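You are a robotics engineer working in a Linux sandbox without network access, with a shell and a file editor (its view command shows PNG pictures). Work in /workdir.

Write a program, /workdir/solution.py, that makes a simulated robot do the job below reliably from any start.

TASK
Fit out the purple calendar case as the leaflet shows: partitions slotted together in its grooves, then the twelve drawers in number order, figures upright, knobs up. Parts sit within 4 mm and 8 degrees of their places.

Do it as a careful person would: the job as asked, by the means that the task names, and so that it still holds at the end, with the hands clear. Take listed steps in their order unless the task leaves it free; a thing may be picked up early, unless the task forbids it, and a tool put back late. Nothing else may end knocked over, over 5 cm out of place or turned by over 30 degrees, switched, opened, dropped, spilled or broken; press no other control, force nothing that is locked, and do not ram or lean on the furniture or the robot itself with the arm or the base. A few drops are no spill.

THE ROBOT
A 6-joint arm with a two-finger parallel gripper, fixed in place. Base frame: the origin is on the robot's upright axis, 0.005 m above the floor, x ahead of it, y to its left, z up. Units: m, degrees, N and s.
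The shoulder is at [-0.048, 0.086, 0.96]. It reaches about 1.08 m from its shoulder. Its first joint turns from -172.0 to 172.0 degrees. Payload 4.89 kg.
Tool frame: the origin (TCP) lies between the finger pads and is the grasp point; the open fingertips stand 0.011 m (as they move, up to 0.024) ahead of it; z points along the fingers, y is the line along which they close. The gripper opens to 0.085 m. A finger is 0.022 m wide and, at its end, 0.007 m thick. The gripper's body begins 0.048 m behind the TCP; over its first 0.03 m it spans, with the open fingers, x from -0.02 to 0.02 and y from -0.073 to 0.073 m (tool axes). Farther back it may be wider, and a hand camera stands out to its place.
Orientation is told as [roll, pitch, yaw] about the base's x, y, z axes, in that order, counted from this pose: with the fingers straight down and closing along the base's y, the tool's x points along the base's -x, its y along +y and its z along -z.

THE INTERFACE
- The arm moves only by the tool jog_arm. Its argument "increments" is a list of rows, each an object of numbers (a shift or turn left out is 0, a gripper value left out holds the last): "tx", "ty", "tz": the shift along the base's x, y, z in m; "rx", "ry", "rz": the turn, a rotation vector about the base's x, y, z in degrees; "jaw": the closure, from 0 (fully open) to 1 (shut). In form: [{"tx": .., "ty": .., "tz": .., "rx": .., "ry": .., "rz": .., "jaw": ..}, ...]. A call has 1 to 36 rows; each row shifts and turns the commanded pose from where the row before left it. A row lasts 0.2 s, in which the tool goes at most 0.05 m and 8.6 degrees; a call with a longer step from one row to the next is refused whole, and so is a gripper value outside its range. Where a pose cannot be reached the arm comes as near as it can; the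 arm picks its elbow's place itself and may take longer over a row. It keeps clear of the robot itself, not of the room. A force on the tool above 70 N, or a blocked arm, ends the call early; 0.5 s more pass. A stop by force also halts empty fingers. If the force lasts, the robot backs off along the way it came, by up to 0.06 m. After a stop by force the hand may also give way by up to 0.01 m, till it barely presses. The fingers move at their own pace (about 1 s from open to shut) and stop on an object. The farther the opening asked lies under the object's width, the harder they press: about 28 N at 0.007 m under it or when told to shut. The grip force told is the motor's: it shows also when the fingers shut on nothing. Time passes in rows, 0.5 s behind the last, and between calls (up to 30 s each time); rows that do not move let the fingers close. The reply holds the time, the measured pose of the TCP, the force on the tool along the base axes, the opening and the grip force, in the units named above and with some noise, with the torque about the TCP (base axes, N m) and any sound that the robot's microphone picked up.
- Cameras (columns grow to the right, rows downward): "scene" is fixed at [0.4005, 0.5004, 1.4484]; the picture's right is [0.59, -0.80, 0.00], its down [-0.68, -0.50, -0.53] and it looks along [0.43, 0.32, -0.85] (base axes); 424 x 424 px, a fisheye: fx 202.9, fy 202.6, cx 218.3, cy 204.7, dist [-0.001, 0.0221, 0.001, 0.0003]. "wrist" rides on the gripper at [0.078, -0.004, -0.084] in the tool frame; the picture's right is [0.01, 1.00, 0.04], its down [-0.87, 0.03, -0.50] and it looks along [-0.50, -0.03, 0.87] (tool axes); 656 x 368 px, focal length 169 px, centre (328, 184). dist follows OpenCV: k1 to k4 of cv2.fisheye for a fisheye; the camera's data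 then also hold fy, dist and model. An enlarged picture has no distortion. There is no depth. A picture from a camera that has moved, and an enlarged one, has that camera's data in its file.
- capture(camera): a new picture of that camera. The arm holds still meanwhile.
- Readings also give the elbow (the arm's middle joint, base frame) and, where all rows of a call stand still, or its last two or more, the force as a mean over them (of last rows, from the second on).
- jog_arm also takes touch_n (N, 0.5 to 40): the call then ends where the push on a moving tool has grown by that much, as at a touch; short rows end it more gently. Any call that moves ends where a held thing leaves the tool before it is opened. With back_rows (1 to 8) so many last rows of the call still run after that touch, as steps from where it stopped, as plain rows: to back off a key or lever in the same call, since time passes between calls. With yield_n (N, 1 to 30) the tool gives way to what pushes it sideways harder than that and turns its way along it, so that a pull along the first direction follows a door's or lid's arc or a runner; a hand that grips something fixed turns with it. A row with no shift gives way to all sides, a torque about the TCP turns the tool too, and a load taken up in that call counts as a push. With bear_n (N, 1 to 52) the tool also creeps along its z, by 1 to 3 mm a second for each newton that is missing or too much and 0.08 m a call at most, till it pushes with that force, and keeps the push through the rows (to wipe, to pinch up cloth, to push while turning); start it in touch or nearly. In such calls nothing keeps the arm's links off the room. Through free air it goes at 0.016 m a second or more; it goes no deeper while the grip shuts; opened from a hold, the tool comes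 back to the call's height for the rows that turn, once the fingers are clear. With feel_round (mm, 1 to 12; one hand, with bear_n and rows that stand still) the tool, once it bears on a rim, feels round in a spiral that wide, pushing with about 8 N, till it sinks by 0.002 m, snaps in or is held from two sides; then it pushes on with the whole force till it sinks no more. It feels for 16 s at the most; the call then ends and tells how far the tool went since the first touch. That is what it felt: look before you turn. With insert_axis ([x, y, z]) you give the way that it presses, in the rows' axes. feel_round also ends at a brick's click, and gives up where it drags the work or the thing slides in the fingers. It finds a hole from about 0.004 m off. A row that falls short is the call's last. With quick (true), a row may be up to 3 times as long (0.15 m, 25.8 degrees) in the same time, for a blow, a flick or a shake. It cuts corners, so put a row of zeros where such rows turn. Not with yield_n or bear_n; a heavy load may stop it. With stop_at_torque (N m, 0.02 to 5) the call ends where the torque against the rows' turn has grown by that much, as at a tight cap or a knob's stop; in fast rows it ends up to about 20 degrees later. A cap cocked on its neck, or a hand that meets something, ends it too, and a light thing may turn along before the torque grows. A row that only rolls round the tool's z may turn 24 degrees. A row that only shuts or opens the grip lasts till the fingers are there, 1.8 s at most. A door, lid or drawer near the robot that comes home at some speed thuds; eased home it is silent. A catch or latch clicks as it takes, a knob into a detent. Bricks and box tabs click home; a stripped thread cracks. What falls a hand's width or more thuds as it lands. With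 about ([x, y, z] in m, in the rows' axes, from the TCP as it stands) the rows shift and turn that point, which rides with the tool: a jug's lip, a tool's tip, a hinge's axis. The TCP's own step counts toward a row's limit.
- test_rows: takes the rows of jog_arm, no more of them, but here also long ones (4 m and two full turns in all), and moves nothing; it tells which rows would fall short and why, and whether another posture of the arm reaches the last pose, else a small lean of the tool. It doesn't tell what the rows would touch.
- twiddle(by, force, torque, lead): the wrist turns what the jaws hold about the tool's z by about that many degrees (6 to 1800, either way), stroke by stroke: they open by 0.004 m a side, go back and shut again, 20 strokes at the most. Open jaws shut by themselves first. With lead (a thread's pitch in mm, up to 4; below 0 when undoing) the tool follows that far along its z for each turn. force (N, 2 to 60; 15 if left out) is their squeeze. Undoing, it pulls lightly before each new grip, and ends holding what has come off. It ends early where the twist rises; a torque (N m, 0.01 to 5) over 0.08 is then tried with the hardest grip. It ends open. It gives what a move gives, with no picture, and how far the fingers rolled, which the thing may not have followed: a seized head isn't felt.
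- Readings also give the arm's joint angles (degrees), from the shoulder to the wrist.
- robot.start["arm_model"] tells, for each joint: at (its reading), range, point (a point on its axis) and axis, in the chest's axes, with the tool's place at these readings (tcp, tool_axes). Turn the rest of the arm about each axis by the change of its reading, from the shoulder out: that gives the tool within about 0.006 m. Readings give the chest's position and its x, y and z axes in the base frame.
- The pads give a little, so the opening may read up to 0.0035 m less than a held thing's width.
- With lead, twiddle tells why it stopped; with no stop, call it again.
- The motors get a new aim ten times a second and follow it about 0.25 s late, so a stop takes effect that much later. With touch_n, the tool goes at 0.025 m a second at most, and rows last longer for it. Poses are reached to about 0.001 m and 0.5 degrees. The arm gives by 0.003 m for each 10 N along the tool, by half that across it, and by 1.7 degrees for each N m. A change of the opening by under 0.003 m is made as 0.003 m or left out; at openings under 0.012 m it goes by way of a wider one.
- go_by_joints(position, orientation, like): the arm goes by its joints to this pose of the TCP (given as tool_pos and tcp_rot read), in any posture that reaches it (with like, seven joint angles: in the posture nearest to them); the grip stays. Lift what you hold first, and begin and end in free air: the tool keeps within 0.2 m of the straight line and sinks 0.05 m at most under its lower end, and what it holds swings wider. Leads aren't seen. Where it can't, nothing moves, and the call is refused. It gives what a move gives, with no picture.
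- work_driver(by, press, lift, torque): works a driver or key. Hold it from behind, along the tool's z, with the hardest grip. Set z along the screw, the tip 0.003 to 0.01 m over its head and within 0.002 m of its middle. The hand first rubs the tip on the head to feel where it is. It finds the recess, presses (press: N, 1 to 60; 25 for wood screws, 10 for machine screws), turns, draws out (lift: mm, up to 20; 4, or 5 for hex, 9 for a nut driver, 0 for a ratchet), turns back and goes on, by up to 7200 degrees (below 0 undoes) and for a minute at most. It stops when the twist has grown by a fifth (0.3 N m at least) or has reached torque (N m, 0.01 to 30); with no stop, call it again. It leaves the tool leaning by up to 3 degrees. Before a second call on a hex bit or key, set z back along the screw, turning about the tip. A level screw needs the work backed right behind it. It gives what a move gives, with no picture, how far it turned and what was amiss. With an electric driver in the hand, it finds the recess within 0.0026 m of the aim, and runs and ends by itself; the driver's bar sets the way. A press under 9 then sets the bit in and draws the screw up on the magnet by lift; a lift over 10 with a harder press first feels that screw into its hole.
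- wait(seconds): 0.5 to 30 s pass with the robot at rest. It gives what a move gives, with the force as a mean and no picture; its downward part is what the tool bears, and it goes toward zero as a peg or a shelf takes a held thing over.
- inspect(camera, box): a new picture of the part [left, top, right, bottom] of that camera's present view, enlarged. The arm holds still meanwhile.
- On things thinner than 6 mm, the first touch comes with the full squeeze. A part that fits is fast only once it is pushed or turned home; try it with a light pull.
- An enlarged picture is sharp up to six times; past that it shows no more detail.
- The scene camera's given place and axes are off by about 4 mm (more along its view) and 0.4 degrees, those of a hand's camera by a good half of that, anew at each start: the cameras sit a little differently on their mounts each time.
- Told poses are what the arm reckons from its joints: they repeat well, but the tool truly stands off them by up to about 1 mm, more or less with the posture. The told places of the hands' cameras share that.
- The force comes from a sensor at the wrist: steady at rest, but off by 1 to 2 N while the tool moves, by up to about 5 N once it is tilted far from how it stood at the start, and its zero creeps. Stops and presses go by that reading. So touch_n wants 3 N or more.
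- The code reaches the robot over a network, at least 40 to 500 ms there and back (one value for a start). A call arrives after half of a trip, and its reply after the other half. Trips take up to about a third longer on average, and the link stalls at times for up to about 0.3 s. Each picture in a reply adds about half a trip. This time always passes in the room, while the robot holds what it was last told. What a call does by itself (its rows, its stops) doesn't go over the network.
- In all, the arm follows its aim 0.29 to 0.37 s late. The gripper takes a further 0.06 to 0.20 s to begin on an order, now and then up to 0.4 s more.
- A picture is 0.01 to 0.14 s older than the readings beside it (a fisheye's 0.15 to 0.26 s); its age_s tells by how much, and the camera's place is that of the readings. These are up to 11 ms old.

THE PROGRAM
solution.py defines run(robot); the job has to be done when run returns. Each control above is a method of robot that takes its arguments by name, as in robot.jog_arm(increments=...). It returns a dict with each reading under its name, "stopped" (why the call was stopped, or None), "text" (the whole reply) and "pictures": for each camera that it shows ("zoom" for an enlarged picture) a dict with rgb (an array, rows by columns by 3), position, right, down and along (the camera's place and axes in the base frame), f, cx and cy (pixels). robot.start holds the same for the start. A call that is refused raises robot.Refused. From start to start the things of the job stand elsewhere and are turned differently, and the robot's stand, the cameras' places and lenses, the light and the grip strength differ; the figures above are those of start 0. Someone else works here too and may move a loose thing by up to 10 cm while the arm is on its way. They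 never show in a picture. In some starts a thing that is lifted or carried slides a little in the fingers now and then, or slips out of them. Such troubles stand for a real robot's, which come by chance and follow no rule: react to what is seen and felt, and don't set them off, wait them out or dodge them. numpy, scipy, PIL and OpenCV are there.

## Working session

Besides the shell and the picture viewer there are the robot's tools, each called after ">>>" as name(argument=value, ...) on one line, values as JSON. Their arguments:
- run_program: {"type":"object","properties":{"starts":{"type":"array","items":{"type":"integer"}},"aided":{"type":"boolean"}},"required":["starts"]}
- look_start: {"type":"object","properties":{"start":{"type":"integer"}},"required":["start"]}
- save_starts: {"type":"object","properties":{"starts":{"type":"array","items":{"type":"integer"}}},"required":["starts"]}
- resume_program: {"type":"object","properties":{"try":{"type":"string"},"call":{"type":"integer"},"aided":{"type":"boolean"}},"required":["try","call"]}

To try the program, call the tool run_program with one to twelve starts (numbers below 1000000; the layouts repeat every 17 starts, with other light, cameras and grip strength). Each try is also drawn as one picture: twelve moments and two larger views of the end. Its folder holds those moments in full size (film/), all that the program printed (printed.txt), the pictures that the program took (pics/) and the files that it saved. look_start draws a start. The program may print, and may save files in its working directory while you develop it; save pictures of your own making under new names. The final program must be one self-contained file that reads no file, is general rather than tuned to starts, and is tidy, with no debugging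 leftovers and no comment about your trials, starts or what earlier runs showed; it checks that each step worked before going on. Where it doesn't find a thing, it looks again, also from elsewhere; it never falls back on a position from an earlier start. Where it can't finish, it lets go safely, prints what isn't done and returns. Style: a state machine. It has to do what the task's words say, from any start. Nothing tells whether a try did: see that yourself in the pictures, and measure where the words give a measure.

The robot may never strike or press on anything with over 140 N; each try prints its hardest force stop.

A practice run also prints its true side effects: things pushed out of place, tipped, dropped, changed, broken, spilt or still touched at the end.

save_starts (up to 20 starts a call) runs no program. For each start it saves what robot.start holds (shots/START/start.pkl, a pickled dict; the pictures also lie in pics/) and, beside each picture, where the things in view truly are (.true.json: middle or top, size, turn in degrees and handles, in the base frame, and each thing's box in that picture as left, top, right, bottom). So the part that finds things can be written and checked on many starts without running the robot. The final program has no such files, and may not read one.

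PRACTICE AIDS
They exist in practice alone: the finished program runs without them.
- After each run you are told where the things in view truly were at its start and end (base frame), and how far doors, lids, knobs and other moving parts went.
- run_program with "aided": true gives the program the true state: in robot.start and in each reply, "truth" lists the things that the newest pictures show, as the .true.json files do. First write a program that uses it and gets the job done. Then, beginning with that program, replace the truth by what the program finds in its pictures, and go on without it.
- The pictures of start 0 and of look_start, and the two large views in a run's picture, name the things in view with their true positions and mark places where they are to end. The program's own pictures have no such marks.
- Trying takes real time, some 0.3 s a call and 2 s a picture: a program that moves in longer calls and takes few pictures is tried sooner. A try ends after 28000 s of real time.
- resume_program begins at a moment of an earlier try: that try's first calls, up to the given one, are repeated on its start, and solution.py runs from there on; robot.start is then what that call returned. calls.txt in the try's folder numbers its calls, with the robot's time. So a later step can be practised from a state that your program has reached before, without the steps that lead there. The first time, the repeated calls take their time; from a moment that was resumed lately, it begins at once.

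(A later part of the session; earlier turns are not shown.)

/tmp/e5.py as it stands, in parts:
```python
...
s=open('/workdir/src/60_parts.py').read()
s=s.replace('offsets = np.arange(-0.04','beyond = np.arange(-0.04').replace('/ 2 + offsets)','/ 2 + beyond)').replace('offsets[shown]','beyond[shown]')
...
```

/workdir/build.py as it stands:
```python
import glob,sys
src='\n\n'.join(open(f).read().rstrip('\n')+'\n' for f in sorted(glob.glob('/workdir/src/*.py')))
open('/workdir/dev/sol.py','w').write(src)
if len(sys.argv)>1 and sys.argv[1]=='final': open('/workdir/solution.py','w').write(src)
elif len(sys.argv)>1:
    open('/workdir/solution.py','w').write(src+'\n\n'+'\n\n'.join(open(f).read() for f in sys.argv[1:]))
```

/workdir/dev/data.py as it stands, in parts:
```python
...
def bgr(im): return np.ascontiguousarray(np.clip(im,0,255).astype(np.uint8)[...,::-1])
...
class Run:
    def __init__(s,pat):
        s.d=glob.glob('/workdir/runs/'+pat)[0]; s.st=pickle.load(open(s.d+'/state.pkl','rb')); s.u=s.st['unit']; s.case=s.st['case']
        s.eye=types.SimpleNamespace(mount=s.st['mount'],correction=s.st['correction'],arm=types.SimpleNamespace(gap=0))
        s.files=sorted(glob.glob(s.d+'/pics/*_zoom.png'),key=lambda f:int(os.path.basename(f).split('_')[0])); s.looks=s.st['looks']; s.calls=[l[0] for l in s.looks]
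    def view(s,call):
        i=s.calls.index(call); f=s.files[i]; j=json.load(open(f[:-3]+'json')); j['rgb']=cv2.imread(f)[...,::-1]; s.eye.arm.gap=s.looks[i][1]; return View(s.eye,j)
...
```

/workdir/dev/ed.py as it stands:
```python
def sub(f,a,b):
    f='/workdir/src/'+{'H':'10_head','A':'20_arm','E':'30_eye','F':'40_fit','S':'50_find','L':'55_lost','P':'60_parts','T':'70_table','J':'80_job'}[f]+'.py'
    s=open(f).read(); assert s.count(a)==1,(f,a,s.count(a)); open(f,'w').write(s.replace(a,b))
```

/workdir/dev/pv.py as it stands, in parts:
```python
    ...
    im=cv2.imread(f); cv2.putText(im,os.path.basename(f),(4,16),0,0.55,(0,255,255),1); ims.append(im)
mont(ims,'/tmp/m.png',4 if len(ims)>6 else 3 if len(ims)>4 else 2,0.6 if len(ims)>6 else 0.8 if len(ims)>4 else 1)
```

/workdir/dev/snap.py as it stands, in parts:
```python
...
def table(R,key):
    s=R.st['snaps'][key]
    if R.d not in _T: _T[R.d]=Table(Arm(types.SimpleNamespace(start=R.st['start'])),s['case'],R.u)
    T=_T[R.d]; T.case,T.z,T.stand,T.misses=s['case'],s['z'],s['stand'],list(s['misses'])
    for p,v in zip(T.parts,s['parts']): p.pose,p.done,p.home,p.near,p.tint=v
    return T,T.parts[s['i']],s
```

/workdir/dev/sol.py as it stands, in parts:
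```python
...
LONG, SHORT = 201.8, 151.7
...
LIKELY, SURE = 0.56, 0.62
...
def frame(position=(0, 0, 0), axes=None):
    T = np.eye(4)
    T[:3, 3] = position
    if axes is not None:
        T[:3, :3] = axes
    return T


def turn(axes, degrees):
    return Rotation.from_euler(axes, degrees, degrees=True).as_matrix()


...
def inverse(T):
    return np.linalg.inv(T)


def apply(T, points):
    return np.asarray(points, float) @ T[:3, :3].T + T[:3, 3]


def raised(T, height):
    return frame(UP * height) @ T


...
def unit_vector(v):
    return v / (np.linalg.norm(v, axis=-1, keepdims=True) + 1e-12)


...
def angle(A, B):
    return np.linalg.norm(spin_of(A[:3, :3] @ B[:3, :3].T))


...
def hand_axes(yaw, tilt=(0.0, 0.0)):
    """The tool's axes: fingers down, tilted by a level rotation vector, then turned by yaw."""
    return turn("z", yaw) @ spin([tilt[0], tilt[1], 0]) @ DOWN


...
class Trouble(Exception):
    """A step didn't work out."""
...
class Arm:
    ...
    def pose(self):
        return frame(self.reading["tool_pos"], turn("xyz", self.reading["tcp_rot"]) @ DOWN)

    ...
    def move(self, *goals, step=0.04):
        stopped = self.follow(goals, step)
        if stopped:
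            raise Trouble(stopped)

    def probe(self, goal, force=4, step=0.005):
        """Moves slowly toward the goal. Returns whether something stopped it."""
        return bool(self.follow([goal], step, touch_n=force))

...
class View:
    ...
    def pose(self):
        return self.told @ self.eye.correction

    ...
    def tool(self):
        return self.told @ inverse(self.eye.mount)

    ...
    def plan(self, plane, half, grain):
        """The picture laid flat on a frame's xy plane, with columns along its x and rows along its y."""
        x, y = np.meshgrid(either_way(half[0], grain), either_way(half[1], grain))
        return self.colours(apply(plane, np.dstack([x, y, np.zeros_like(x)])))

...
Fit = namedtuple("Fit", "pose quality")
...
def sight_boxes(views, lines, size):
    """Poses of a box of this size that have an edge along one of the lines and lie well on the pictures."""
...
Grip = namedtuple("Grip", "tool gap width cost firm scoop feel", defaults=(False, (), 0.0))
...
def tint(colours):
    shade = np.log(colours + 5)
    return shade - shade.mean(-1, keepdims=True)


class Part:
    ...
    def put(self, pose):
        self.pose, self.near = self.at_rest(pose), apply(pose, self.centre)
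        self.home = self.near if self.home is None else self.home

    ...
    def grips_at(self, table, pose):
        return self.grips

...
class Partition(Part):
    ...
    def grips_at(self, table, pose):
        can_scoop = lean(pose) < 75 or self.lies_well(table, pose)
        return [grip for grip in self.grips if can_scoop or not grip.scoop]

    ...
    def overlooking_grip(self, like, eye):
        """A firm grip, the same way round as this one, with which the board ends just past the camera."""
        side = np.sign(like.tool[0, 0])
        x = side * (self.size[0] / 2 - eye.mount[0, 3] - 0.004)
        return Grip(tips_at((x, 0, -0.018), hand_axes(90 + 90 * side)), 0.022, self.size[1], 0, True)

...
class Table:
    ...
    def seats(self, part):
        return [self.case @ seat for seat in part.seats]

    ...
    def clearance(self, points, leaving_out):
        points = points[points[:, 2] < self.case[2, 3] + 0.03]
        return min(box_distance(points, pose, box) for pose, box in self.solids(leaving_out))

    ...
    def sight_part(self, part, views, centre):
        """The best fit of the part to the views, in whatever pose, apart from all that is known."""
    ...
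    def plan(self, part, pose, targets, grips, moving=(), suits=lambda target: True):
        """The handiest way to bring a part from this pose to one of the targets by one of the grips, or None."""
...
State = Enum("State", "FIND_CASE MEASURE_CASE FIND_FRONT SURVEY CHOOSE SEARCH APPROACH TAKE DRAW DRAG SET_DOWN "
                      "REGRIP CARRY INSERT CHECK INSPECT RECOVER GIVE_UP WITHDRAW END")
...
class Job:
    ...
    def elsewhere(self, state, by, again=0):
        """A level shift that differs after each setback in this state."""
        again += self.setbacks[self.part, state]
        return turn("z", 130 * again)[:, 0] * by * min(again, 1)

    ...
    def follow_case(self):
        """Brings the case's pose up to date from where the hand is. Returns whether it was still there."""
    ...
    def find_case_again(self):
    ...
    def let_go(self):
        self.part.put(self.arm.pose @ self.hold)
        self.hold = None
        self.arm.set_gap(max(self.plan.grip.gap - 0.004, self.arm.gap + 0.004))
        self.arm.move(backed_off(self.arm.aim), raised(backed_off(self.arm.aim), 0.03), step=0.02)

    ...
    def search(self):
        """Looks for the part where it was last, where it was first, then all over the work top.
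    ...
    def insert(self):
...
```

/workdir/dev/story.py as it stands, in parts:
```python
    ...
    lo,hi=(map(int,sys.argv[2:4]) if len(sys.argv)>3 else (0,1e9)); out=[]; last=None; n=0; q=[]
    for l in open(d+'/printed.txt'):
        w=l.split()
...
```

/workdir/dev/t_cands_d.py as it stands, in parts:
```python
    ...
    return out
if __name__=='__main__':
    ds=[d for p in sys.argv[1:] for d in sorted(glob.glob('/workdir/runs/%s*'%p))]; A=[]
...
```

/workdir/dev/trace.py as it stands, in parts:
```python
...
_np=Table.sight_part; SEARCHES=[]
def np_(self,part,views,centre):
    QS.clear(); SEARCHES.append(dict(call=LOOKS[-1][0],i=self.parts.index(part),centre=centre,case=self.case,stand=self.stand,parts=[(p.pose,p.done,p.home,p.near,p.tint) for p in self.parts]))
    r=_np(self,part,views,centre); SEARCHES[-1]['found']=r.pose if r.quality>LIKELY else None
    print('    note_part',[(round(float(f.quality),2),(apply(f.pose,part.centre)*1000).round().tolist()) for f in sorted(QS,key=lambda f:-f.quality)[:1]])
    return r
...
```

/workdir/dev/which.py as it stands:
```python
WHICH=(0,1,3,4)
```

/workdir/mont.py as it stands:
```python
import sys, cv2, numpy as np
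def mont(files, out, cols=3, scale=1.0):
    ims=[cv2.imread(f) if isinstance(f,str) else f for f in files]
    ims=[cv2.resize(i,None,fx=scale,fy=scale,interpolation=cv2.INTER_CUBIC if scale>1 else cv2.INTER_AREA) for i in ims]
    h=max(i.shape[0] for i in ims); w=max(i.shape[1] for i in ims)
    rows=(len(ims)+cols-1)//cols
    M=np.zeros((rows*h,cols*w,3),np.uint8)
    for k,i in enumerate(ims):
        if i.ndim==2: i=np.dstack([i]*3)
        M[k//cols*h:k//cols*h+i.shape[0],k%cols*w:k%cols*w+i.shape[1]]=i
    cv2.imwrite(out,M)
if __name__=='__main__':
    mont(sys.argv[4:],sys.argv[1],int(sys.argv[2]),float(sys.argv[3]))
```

```bash
cd /workdir && cat > dev/t_slide.py <<'EOF'
from data import *
import re
def samples():
    out=[]
    for d in sorted(glob.glob('/workdir/runs/0[12][0-9]_start*')):
        if int(os.path.basename(d)[:3])<17 or not os.path.exists(d+'/state.pkl'): continue
        txt=open(d+'/printed.txt').read().split('\n')
        R=None
        for i,l in enumerate(txt):
            if l.startswith('    slide'):
                m=re.match(r'regrip (\d+) (\d+)',txt[i+1])
                if not m: continue
                R=R or Run(os.path.basename(d))
                a,b=map(int,m.groups()); s=R.st['snaps'][a,'regrip']
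                out.append((os.path.basename(d),b,float(l.split()[1]),s['i'],R))
    return out
if __name__=='__main__':
    S=samples(); print(len(S)); ims=[]
    for name,call,slide,i,R in S:
        v=R.view(call); part=Partition(LONG if i<2 else SHORT,0,R.u)
        g=part.overlooking_grip(Grip(frame(axes=hand_axes(180)),0,0,0),R.eye); pose=v.tool@inverse(g.tool)
        side=np.sign(pose[:3,0]@v.tool[:3,0])
        im,sh=v.plan(pose@frame((side*(part.size[0]/2-0.0075),0,0),turn('z',90-90*side)),(0.0325,0.004),0.00015)
        im=bgr(im); cv2.putText(im,f'{name[:3]} {name[9:]} {call} {slide}',(2,12),0,0.4,(0,0,255),1)
        x=int((slide/1000*side+0.04)/0.00015); cv2.line(im,(x,0),(x,8),(0,255,0),1)
        ims.append(np.pad(im,((1,1),(2,2),(0,0))))
    while len(ims)%3: ims.append(ims[0]*0)
    n=len(ims)//3
    cv2.imwrite('/tmp/m.png',np.hstack([np.vstack(ims[k*n:(k+1)*n]) for k in range(3)]))
EOF
cd dev && python3 t_slide.py
```

```text
142
```

View /tmp/m.png

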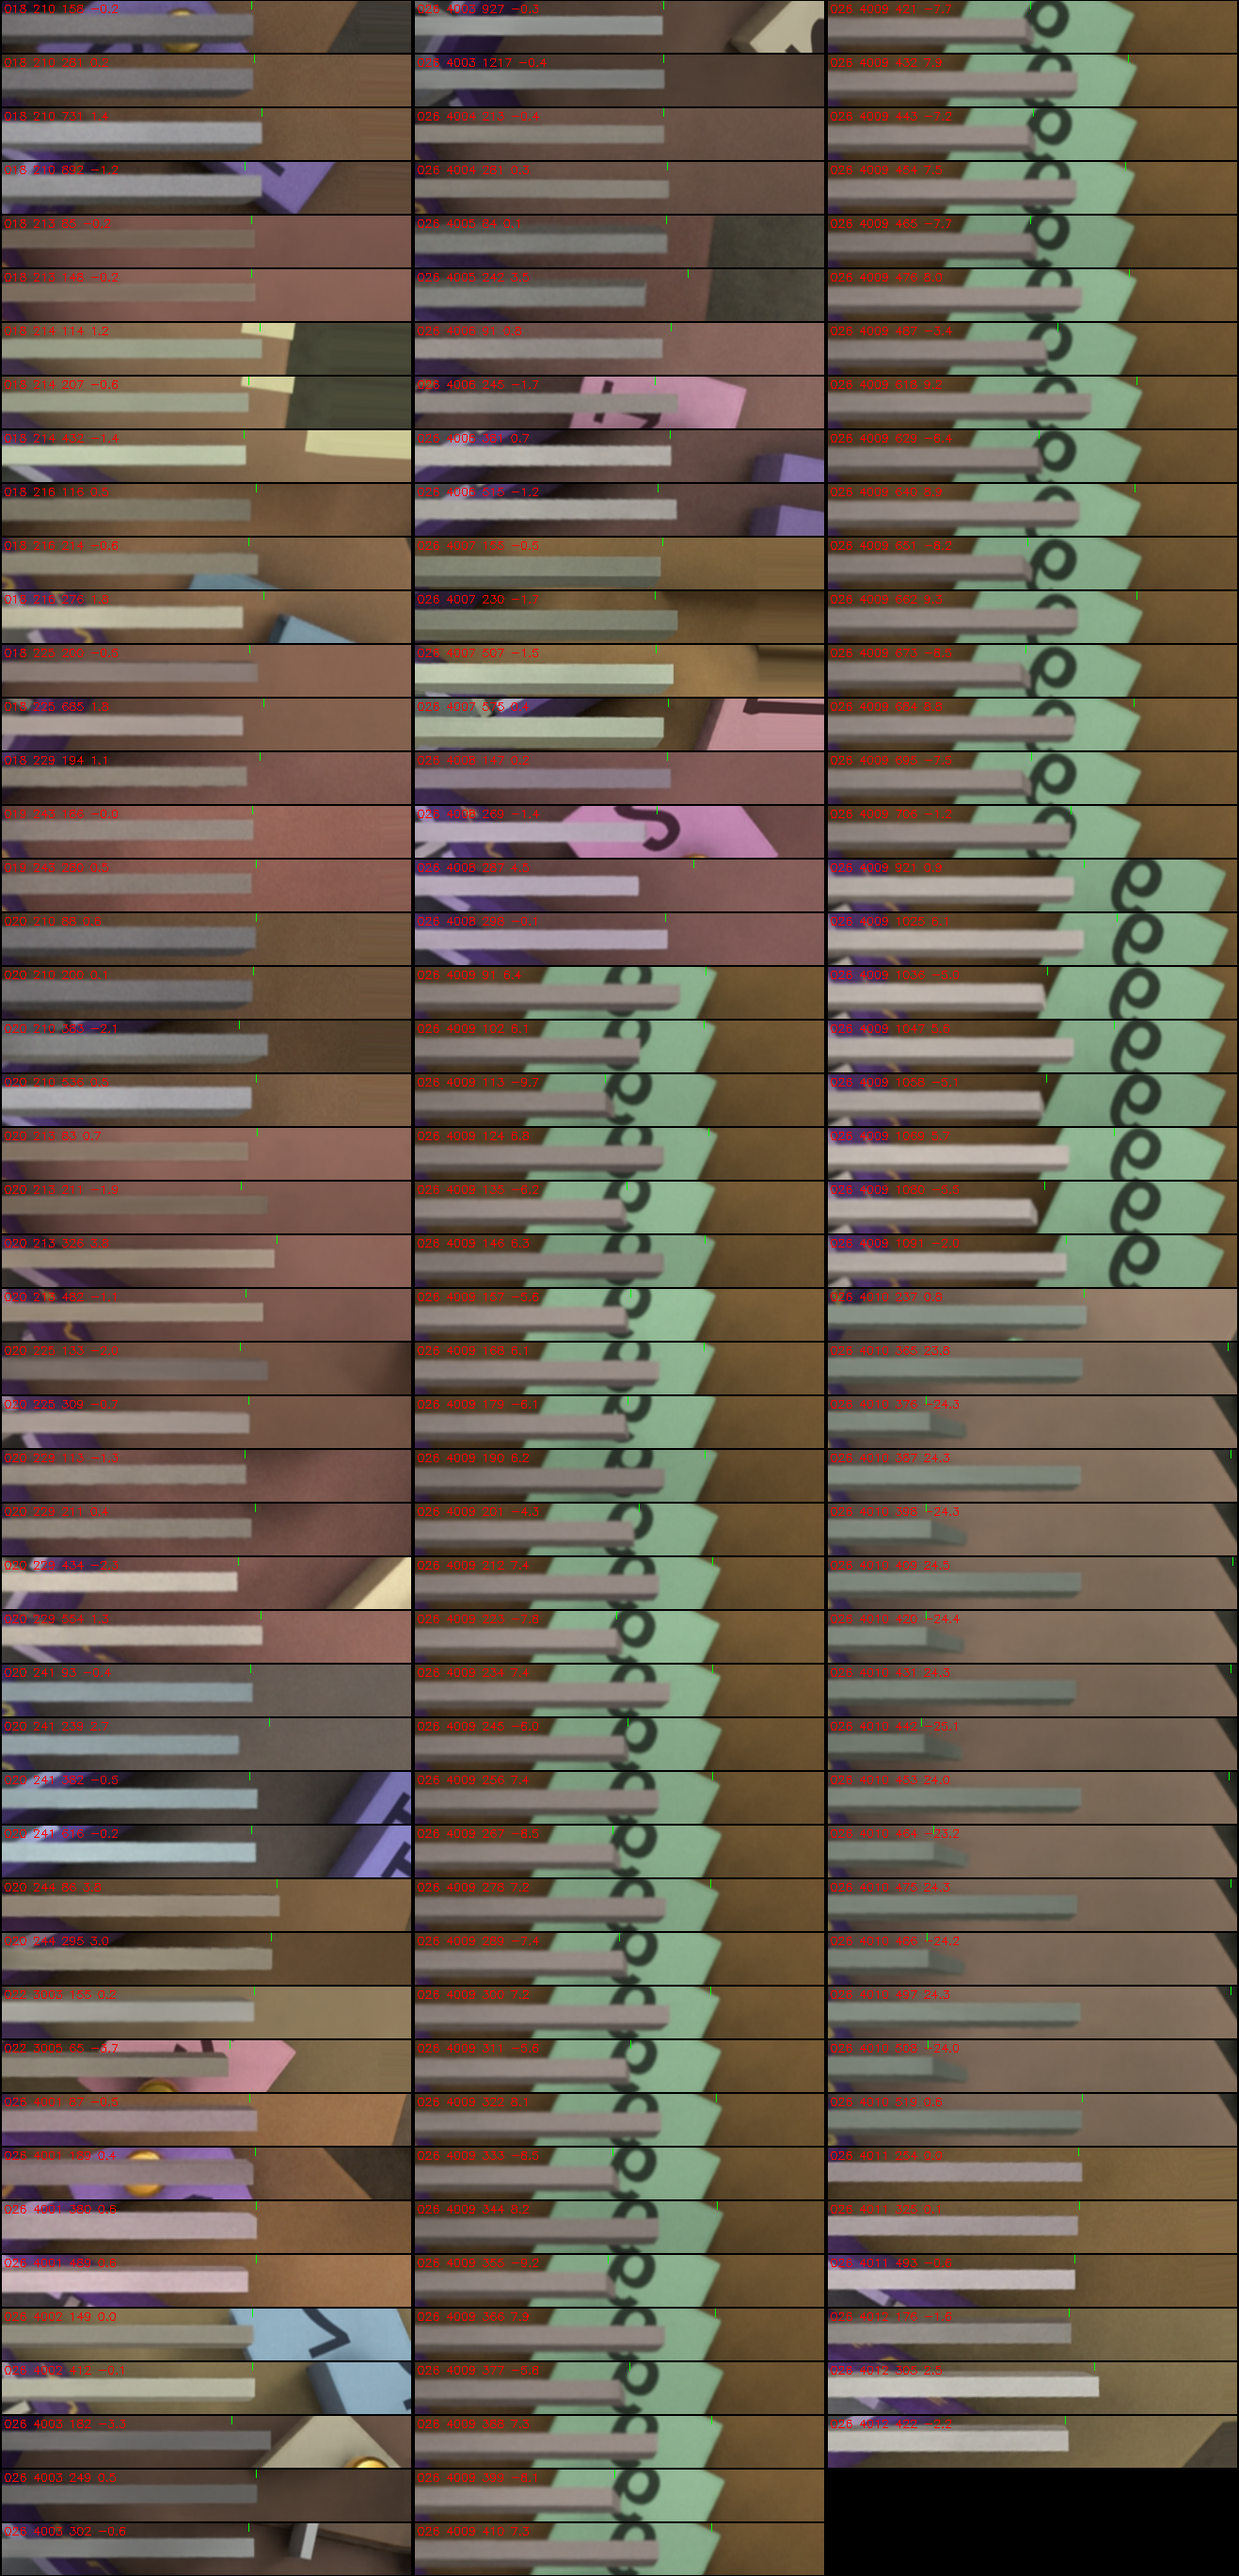

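```bash
cd /workdir/dev && cat > t_slide2.py <<'EOF'
from t_slide import *
S=samples(); ims=[]; rows=[]
W=float(sys.argv[1]); TH=float(sys.argv[2])
for name,call,slide,i,R in S:
    v=R.view(call); part=Partition(LONG if i<2 else SHORT,0,R.u)
    g=part.overlooking_grip(Grip(frame(axes=hand_axes(180)),0,0,0),R.eye); pose=v.tool@inverse(g.tool)
    side=np.sign(pose[:3,0]@v.tool[:3,0])
    beyond = np.arange(-0.04, 0.025, 0.0001)
    line = apply(pose, np.outer(side * (part.size[0] / 2 + beyond), (1, 0, 0)))
    colours, shown = v.colours(line)
    c=colours[shown]
    shade = np.pad(cv2.GaussianBlur(np.log(c + 12)+W*tint(c), (1, 7), 0), ((50, 50), (0, 0)), "edge")
    change = np.min([np.linalg.norm(np.roll(shade, -after, 0) - np.roll(shade, before, 0), axis=1)[50:-50]
                     for before, after in ((6, 6), (6, 50), (50, 6))], axis=0)
    first=np.argmax(change>TH); k=first+change[first:first+14].argmax()
    rows.append((change[:max(k-14,1)].max(),change[k],name,call,slide,beyond[shown][k]*1000))
for r in sorted(rows,key=lambda r:-r[0])[:6]: print('noise',r)
for r in sorted(rows,key=lambda r:r[1])[:8]: print('weak',r)
print([(r[2][-4:],r[3],r[4],round(float(r[5]),1)) for r in rows if abs(abs(r[4])-abs(r[5]))>0.6])
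EOF
python3 t_slide2.py 2 0.2 | sed 's/np.float[0-9]*//g'
```

```text
noise ((0.1465481), (0.7261461), '026_start4009', 443, -7.2, (-7.399999999999067))
noise ((0.13380909), (0.88258654), '026_start4009', 421, -7.7, (-7.799999999999079))
noise ((0.12731843), (0.72456443), '026_start4009', 695, -7.5, (-8.399999999999096))
noise ((0.10501316), (0.6403127), '026_start4009', 673, -8.5, (-8.5999999999991))
noise ((0.09978579), (1.4778888), '020_start210', 383, -2.1, (2.4000000000012136))
noise ((0.09732105), (0.7303785), '026_start4009', 135, -6.2, (-6.3999999999990385))
weak ((0.034987208), (0.37256822), '026_start4010', 464, -23.2, (-23.29999999999952))
weak ((0.043325357), (0.43017212), '020_start213', 211, -1.9, (2.200000000001208))
weak ((0.03121662), (0.4508279), '020_start213', 83, 0.7, (-0.799999999998878))
weak ((0.038727116), (0.45707083), '018_start213', 85, -0.2, (0.3000000000011535))
weak ((0.041448805), (0.45859376), '026_start4010', 508, -24.0, (-23.499999999999527))
weak ((0.041323192), (0.4668341), '018_start213', 148, -0.2, (0.5000000000011593))
weak ((0.031980287), (0.47614902), '026_start4010', 442, -25.1, (-24.799999999999564))
weak ((0.03221179), (0.51320225), '026_start4010', 486, -24.2, (-24.099999999999547))
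[('4008', 269, -1.4, -3.2), ('4009', 91, 6.4, 2.2), ('4009', 102, 6.1, -4.5), ('4009', 124, 6.8, -0.4), ('4009', 146, 6.3, -0.4), ('4009', 168, 6.1, -1.1), ('4009', 190, 6.2, -0.3), ('4009', 201, -4.3, -5.7), ('4009', 212, 7.4, -1.2), ('4009', 234, 7.4, 0.6), ('4009', 256, 7.4, -1.2), ('4009', 267, -8.5, -7.7), ('4009', 278, 7.2, -0.1), ('4009', 289, -7.4, -6.2), ('4009', 300, 7.2, 0.5), ('4009', 322, 8.1, -0.8), ('4009', 344, 8.2, -1.2), ('4009', 366, 7.9, -0.2), ('4009', 377, -5.8, -7.1), ('4009', 388, 7.3, -1.4), ('4009', 410, 7.3, -1.2), ('4009', 432, 7.9, -0.3), ('4009', 454, 7.5, -0.4), ('4009', 476, 8.0, 0.4), ('4009', 487, -3.4, -5.3), ('4009', 618, 9.2, 2.0), ('4009', 640, 8.9, 0.1), ('4009', 662, 9.3, -0.2), ('4009', 684, 8.8, -0.7), ('4009', 695, -7.5, -8.4), ('4009', 1025, 6.1, 0.8), ('4009', 1036, -5.0, -6.2), ('4009', 1047, 5.6, -0.9), ('4009', 1058, -5.1, -6.6), ('4009', 1069, 5.7, -1.6), ('4009', 1080, -5.5, -7.8), ('4010', 365, 23.8, 0.5), ('4010', 387, 24.3, 0.3), ('4010', 398, -24.3, -23.7), ('4010', 409, 24.5, 0.3), ('4010', 431, 24.3, -0.5), ('4010', 453, 24.0, 0.3), ('4010', 475, 24.3, -0.4), ('4010', 497, 24.3, 0.2)]
```

```bash
cd /workdir && cat > /tmp/e.py <<'EOF'
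import sys; sys.path.insert(0,'/workdir/dev')
from ed import sub
# B
sub('P','''        shade = np.pad(cv2.GaussianBlur(np.log(colours[shown] + 12), (1, 7), 0), ((50, 50), (0, 0)), "edge")
''','''        shade = (np.log(colours + 12) + 2 * tint(colours))[shown]
        shade = np.pad(cv2.GaussianBlur(shade, (1, 7), 0), ((50, 50), (0, 0)), "edge")
''')
sub('P','''        if change.max() < 0.1:
            return side * beyond[shown][-1]
        first = np.argmax(change > max(0.1, change.max() / 4))
''','''        if change.max() <= 0.2:
            return side * beyond[shown][-1]
        first = np.argmax(change > 0.2)
''')
sub('J','''        arm.move(lifted, frame(lifted[:3, 0] * (0.035, 0.035, 0)) @ lifted, step=0.012)
''','''        outward = lifted[:3, 0] * (0.035, 0.035, 0) + self.elsewhere(State.REGRIP, 0.012, self.steps[part])
        arm.move(lifted, frame(outward) @ lifted, step=0.012)
''')
# A
sub('P','''        self.lain = []          # the rests on which it has been laid
''','''        self.lain = []          # the rests on which it has been laid
        self.drags = []         # from where it has been dragged, and which way
''')
sub('P','''    def grips_at(self, table, pose):
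        return self.grips

''','''    def grips_at(self, table, pose):
        return self.grips

    def vain_drags(self):
        """The directions in which it has been dragged without getting away from here."""
        return [direction for start, direction in self.drags if np.linalg.norm(start - self.near) < 0.015]

''')
sub('J','''        arm.move(raised(arm.aim, 0.04), step=0.01)
        part.put(self.plan.target)
''','''        arm.move(raised(arm.aim, 0.04), step=0.01)
        part.drags.append((part.near, unit_vector(shift[:3, 3])))
        part.put(self.plan.target)
''')
sub('T','''        if isinstance(part, Drawer) or slope[2] < 0.2:
''','''        if isinstance(part, Drawer) or slope[2] < 0.2 or len(part.vain_drags()) > 1:
''')
sub('T','''            return (min(self.clearance(middle + shift, [part]), 0.05) - 2 * blocked + away
''','''            tried = sum(direction @ unit_vector(shift) > 0.65 for direction in part.vain_drags())
            return (min(self.clearance(middle + shift, [part]), 0.05) - 2 * blocked + away - 0.2 * tried
''')
# C
sub('T','''            offset = apply(inverse(seat), part.pose[:3, 3])
            if np.abs(offset[:2]).max() < 0.003 and offset[2] < 0.6 * part.size[2] and angle(part.pose, seat) < 6:
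''','''            offset = apply(inverse(seat) @ part.pose, part.centre) - part.centre
            if np.abs(offset[:2]).max() < 0.004 and offset[2] < 0.6 * part.size[2] and angle(part.pose, seat) < 14:
''')
sub('J','''        seat = table.seats(part)[0]
        part.put(seat)
''','''        seat = table.seats(part)[0]
        proudest_first = sorted(apply(seat, part.pressing_points), key=lambda point: point @ part.pose[:3, 2])
        part.put(seat)
''')
sub('J','''for point in apply(seat, part.pressing_points)])''','''for point in proudest_first])''')
sub('A','''        self.aim = self.pose
        model =''','''        self.aim = self.pose
        self.load = 0.0         # the downward force at the end of the last move through free air
        model =''')
sub('A','''        if stopped:
            raise Trouble(stopped)
''','''        if stopped:
            raise Trouble(stopped)
        self.load = -self.reading["contact_force"][2]
''')
sub('J','''        arm.move(raised(arm.aim, 0.02), step=0.012)
        for _ in range(5):
''','''        self.lift()
        for _ in range(5):
''')
sub('J','''    def line_up(self, with_case):
''','''    def lift(self):
        """Raises the part a little, and lets it down again if something heavier comes along with it."""
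        arm, start, load = self.arm, self.arm.aim, self.arm.load
        arm.move(raised(start, 0.02), step=0.012)
        if arm.load - load > 2.5:
            arm.probe(start, force=8)
            self.let_go()
            raise Trouble(f"{self.part.name} is stuck")

    def line_up(self, with_case):
''')
# D
sub('J','''                if not self.follow_case():
                    self.find_case_again()
                self.plan =''','''                if not self.follow_case():
                    self.find_case_again()
                    with_case = False
                self.plan =''')
# E
sub('T','''    def sight_part(self, part, views, centre):
        """The best fit of the part to the views, in whatever pose, apart from all that is known."""
''','''    def sight_part(self, part, views, centre, guesses):
        """The best fit of the part to the views, at one of the guesses or any pose, apart from all that is known."""
''')
sub('T','''for guess in sight_boxes(views, lines, part.size)
''','''for guess in [*sight_boxes(views, lines, part.size), *guesses]
''')
sub('J','''        part.pose, best = None, Fit(None, LIKELY)
''','''        guesses = [] if part.pose is None else [part.pose]
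        part.pose, best = None, Fit(None, LIKELY)
''')
sub('J','''table.sight_part(part, views, centre)''','''table.sight_part(part, views, centre, guesses)''')
EOF
python3 /tmp/e.py && sed -i 's/def np_(self,part,views,centre):/def np_(self,part,views,centre,guesses=()):/; s/r=_np(self,part,views,centre)/r=_np(self,part,views,centre,guesses)/' dev/trace.py && python3 build.py; cat > dev/t_load.py <<'EOF'
from data import *
import re
D=[]
for d in sorted(glob.glob('/workdir/runs/02[0-9]_start*')):
    if not os.path.exists(d+'/state.pkl'): continue
    st=pickle.load(open(d+'/state.pkl','rb')); C=st.get('calls')
    if not C: continue
    def fz(n):
        m=re.search(r'contact_force: \[(.*?)\]',C[n][2]); return float(m.group(1).split(',')[2])
    def ismove(n): return n in C and set(C[n][1])=={'increments'} and 'tx' in C[n][1]['increments'][0]
    keys=sorted(st['snaps'],key=lambda k:k[0]); keys=list(st['snaps'])
    for j,(n,name) in enumerate(keys):
        if name in('carry','set_down') and ismove(n+1):
            p=next(k for k in range(n,0,-1) if ismove(k))
            D.append((fz(p)-fz(n+1),os.path.basename(d),n,name,keys[j-1][1],fz(p),fz(n+1)))
D.sort(reverse=True); print(len(D),np.mean([x[0] for x in D]),np.std([x[0] for x in D]))
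for x in D[:10]+D[-3:]: print(x)
EOF
cd dev && python3 t_load.py
```

```text
602 0.501827242524917 0.48964016558033635
(3.4000000000000004, '026_start4005', 396, 'set_down', 'take', 0.7, -2.7)
(1.9, '023_start3026', 120, 'carry', 'take', 1.7, -0.2)
(1.9, '020_start213', 285, 'set_down', 'take', 1.2, -0.7)
(1.8, '020_start213', 171, 'set_down', 'take', 1.1, -0.7)
(1.7000000000000002, '023_start3025', 169, 'carry', 'take', -0.5, -2.2)
(1.7, '023_start3017', 266, 'carry', 'take', 1.2, -0.5)
(1.7, '022_start3005', 349, 'carry', 'take', -0.3, -2.0)
(1.5, '026_start4009', 662, 'set_down', 'regrip', 0.0, -1.5)
(1.5, '023_start3026', 324, 'carry', 'take', 0.0, -1.5)
(1.5, '023_start3025', 469, 'carry', 'take', -0.6, -2.1)
(-0.9, '026_start4010', 409, 'set_down', 'regrip', -0.8, 0.1)
(-0.9, '026_start4009', 212, 'set_down', 'regrip', -0.9, 0.0)
(-1.0, '020_start213', 201, 'set_down', 'take', -0.1, 0.9)
```

```bash
cd /workdir && python3 build.py dev/spy.py dev/trace.py dev/which.py dev/drop.py && python3 -c "import ast;ast.parse(open('solution.py').read())" && awk 'length>120' dev/sol.py; python3 -c "print([(s,s%17) for s in (4003,4005,4009,4010,4011,6001,6002,6003,6004,6005,6006,6012)])"; cat dev/sum.sh dev/log.sh; sed -n 1,40p dev/story.py
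```

```text
[(4003, 8), (4005, 10), (4009, 14), (4010, 15), (4011, 16), (6001, 0), (6002, 1), (6003, 2), (6004, 3), (6005, 4), (6006, 5), (6012, 11)]
#!/bin/bash
for d in /workdir/runs/$1_*; do echo "== ${d##*start}: $(grep -E "^[A-Z_]+: |^Not done|^The case|Error|Traceback" $d/printed.txt | sed -e 's/ partition/P/; s/drawer /d/g' | cut -c1-${2:-48} | uniq -c | sed -e 's/^ *1 //; s/^ *//' | tr '\n' '|')"; done
#!/bin/bash
# brief log
grep -v -E "^ *$|^    case True|^    figure|^choose|^recover|the force on the tool changed|^    press|^carry|^find_case|^take" /workdir/runs/$1/printed.txt | sed -e 's/array//g; s/  */ /g' | cut -c1-${2:-170}
import re,sys,glob
# one short token per state
for d in sorted(glob.glob('/workdir/runs/'+sys.argv[1].replace('_','*'))):
    lo,hi=(map(int,sys.argv[2:4]) if len(sys.argv)>3 else (0,1e9)); out=[]; last=None; n=0; q=[]
    for l in open(d+'/printed.txt'):
        w=l.split()
        if not w: continue
        if w[0].islower() and len(w)>2 and w[1].isdigit() and not l.startswith(' '): n=int(w[2])
        if not lo<=n<=hi: continue
        if w[0]=='check': out.append('ck%d\n'%n)
        elif w[:2]==['!!','DROP']: out.append('DROP')
        elif w[0]=='note_part': q.append(w[1].strip('[(,]').lstrip('0') or '-')
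        elif w[0]=='search':
            m=re.search(r'array\(\[(.*?)\]\), (\d+)',l); out.append('S%d(%s>%s)'%(n,' '.join(q) if len(q)<5 else '%dx %s'%(len(q),max(q)),m and m.group(2))); q=[]
        elif w[0]=='approach' and len(w)>8 and w[3]!='CARRY': out.append('%s/%s/%s'%(w[4],w[7][4:].split('/')[0],w[8].split('>')[1]))
        elif w[0]=='slide': out.append('sl'+w[1])
        elif w[0] in('insert','set_down'):
            v=[float(x) for x in re.findall(r'-?\d+\.\d*',l)]
            if v and (abs(v[2])>2 or abs(v[1])>2): out.append('%s%.0f'%(w[0][:3],max(v[1:3],key=abs)))
        elif re.match(r'[A-Z_]+:$',w[0]) and w[1]!='dropped': out.append('!'+w[0][:4]+('slip' if 'left the tool' in l else '')+str(n))
        elif w[0]=='give_up': out.append('GIVEUP')
    print('==',d[-3:],' '.join(out))
```

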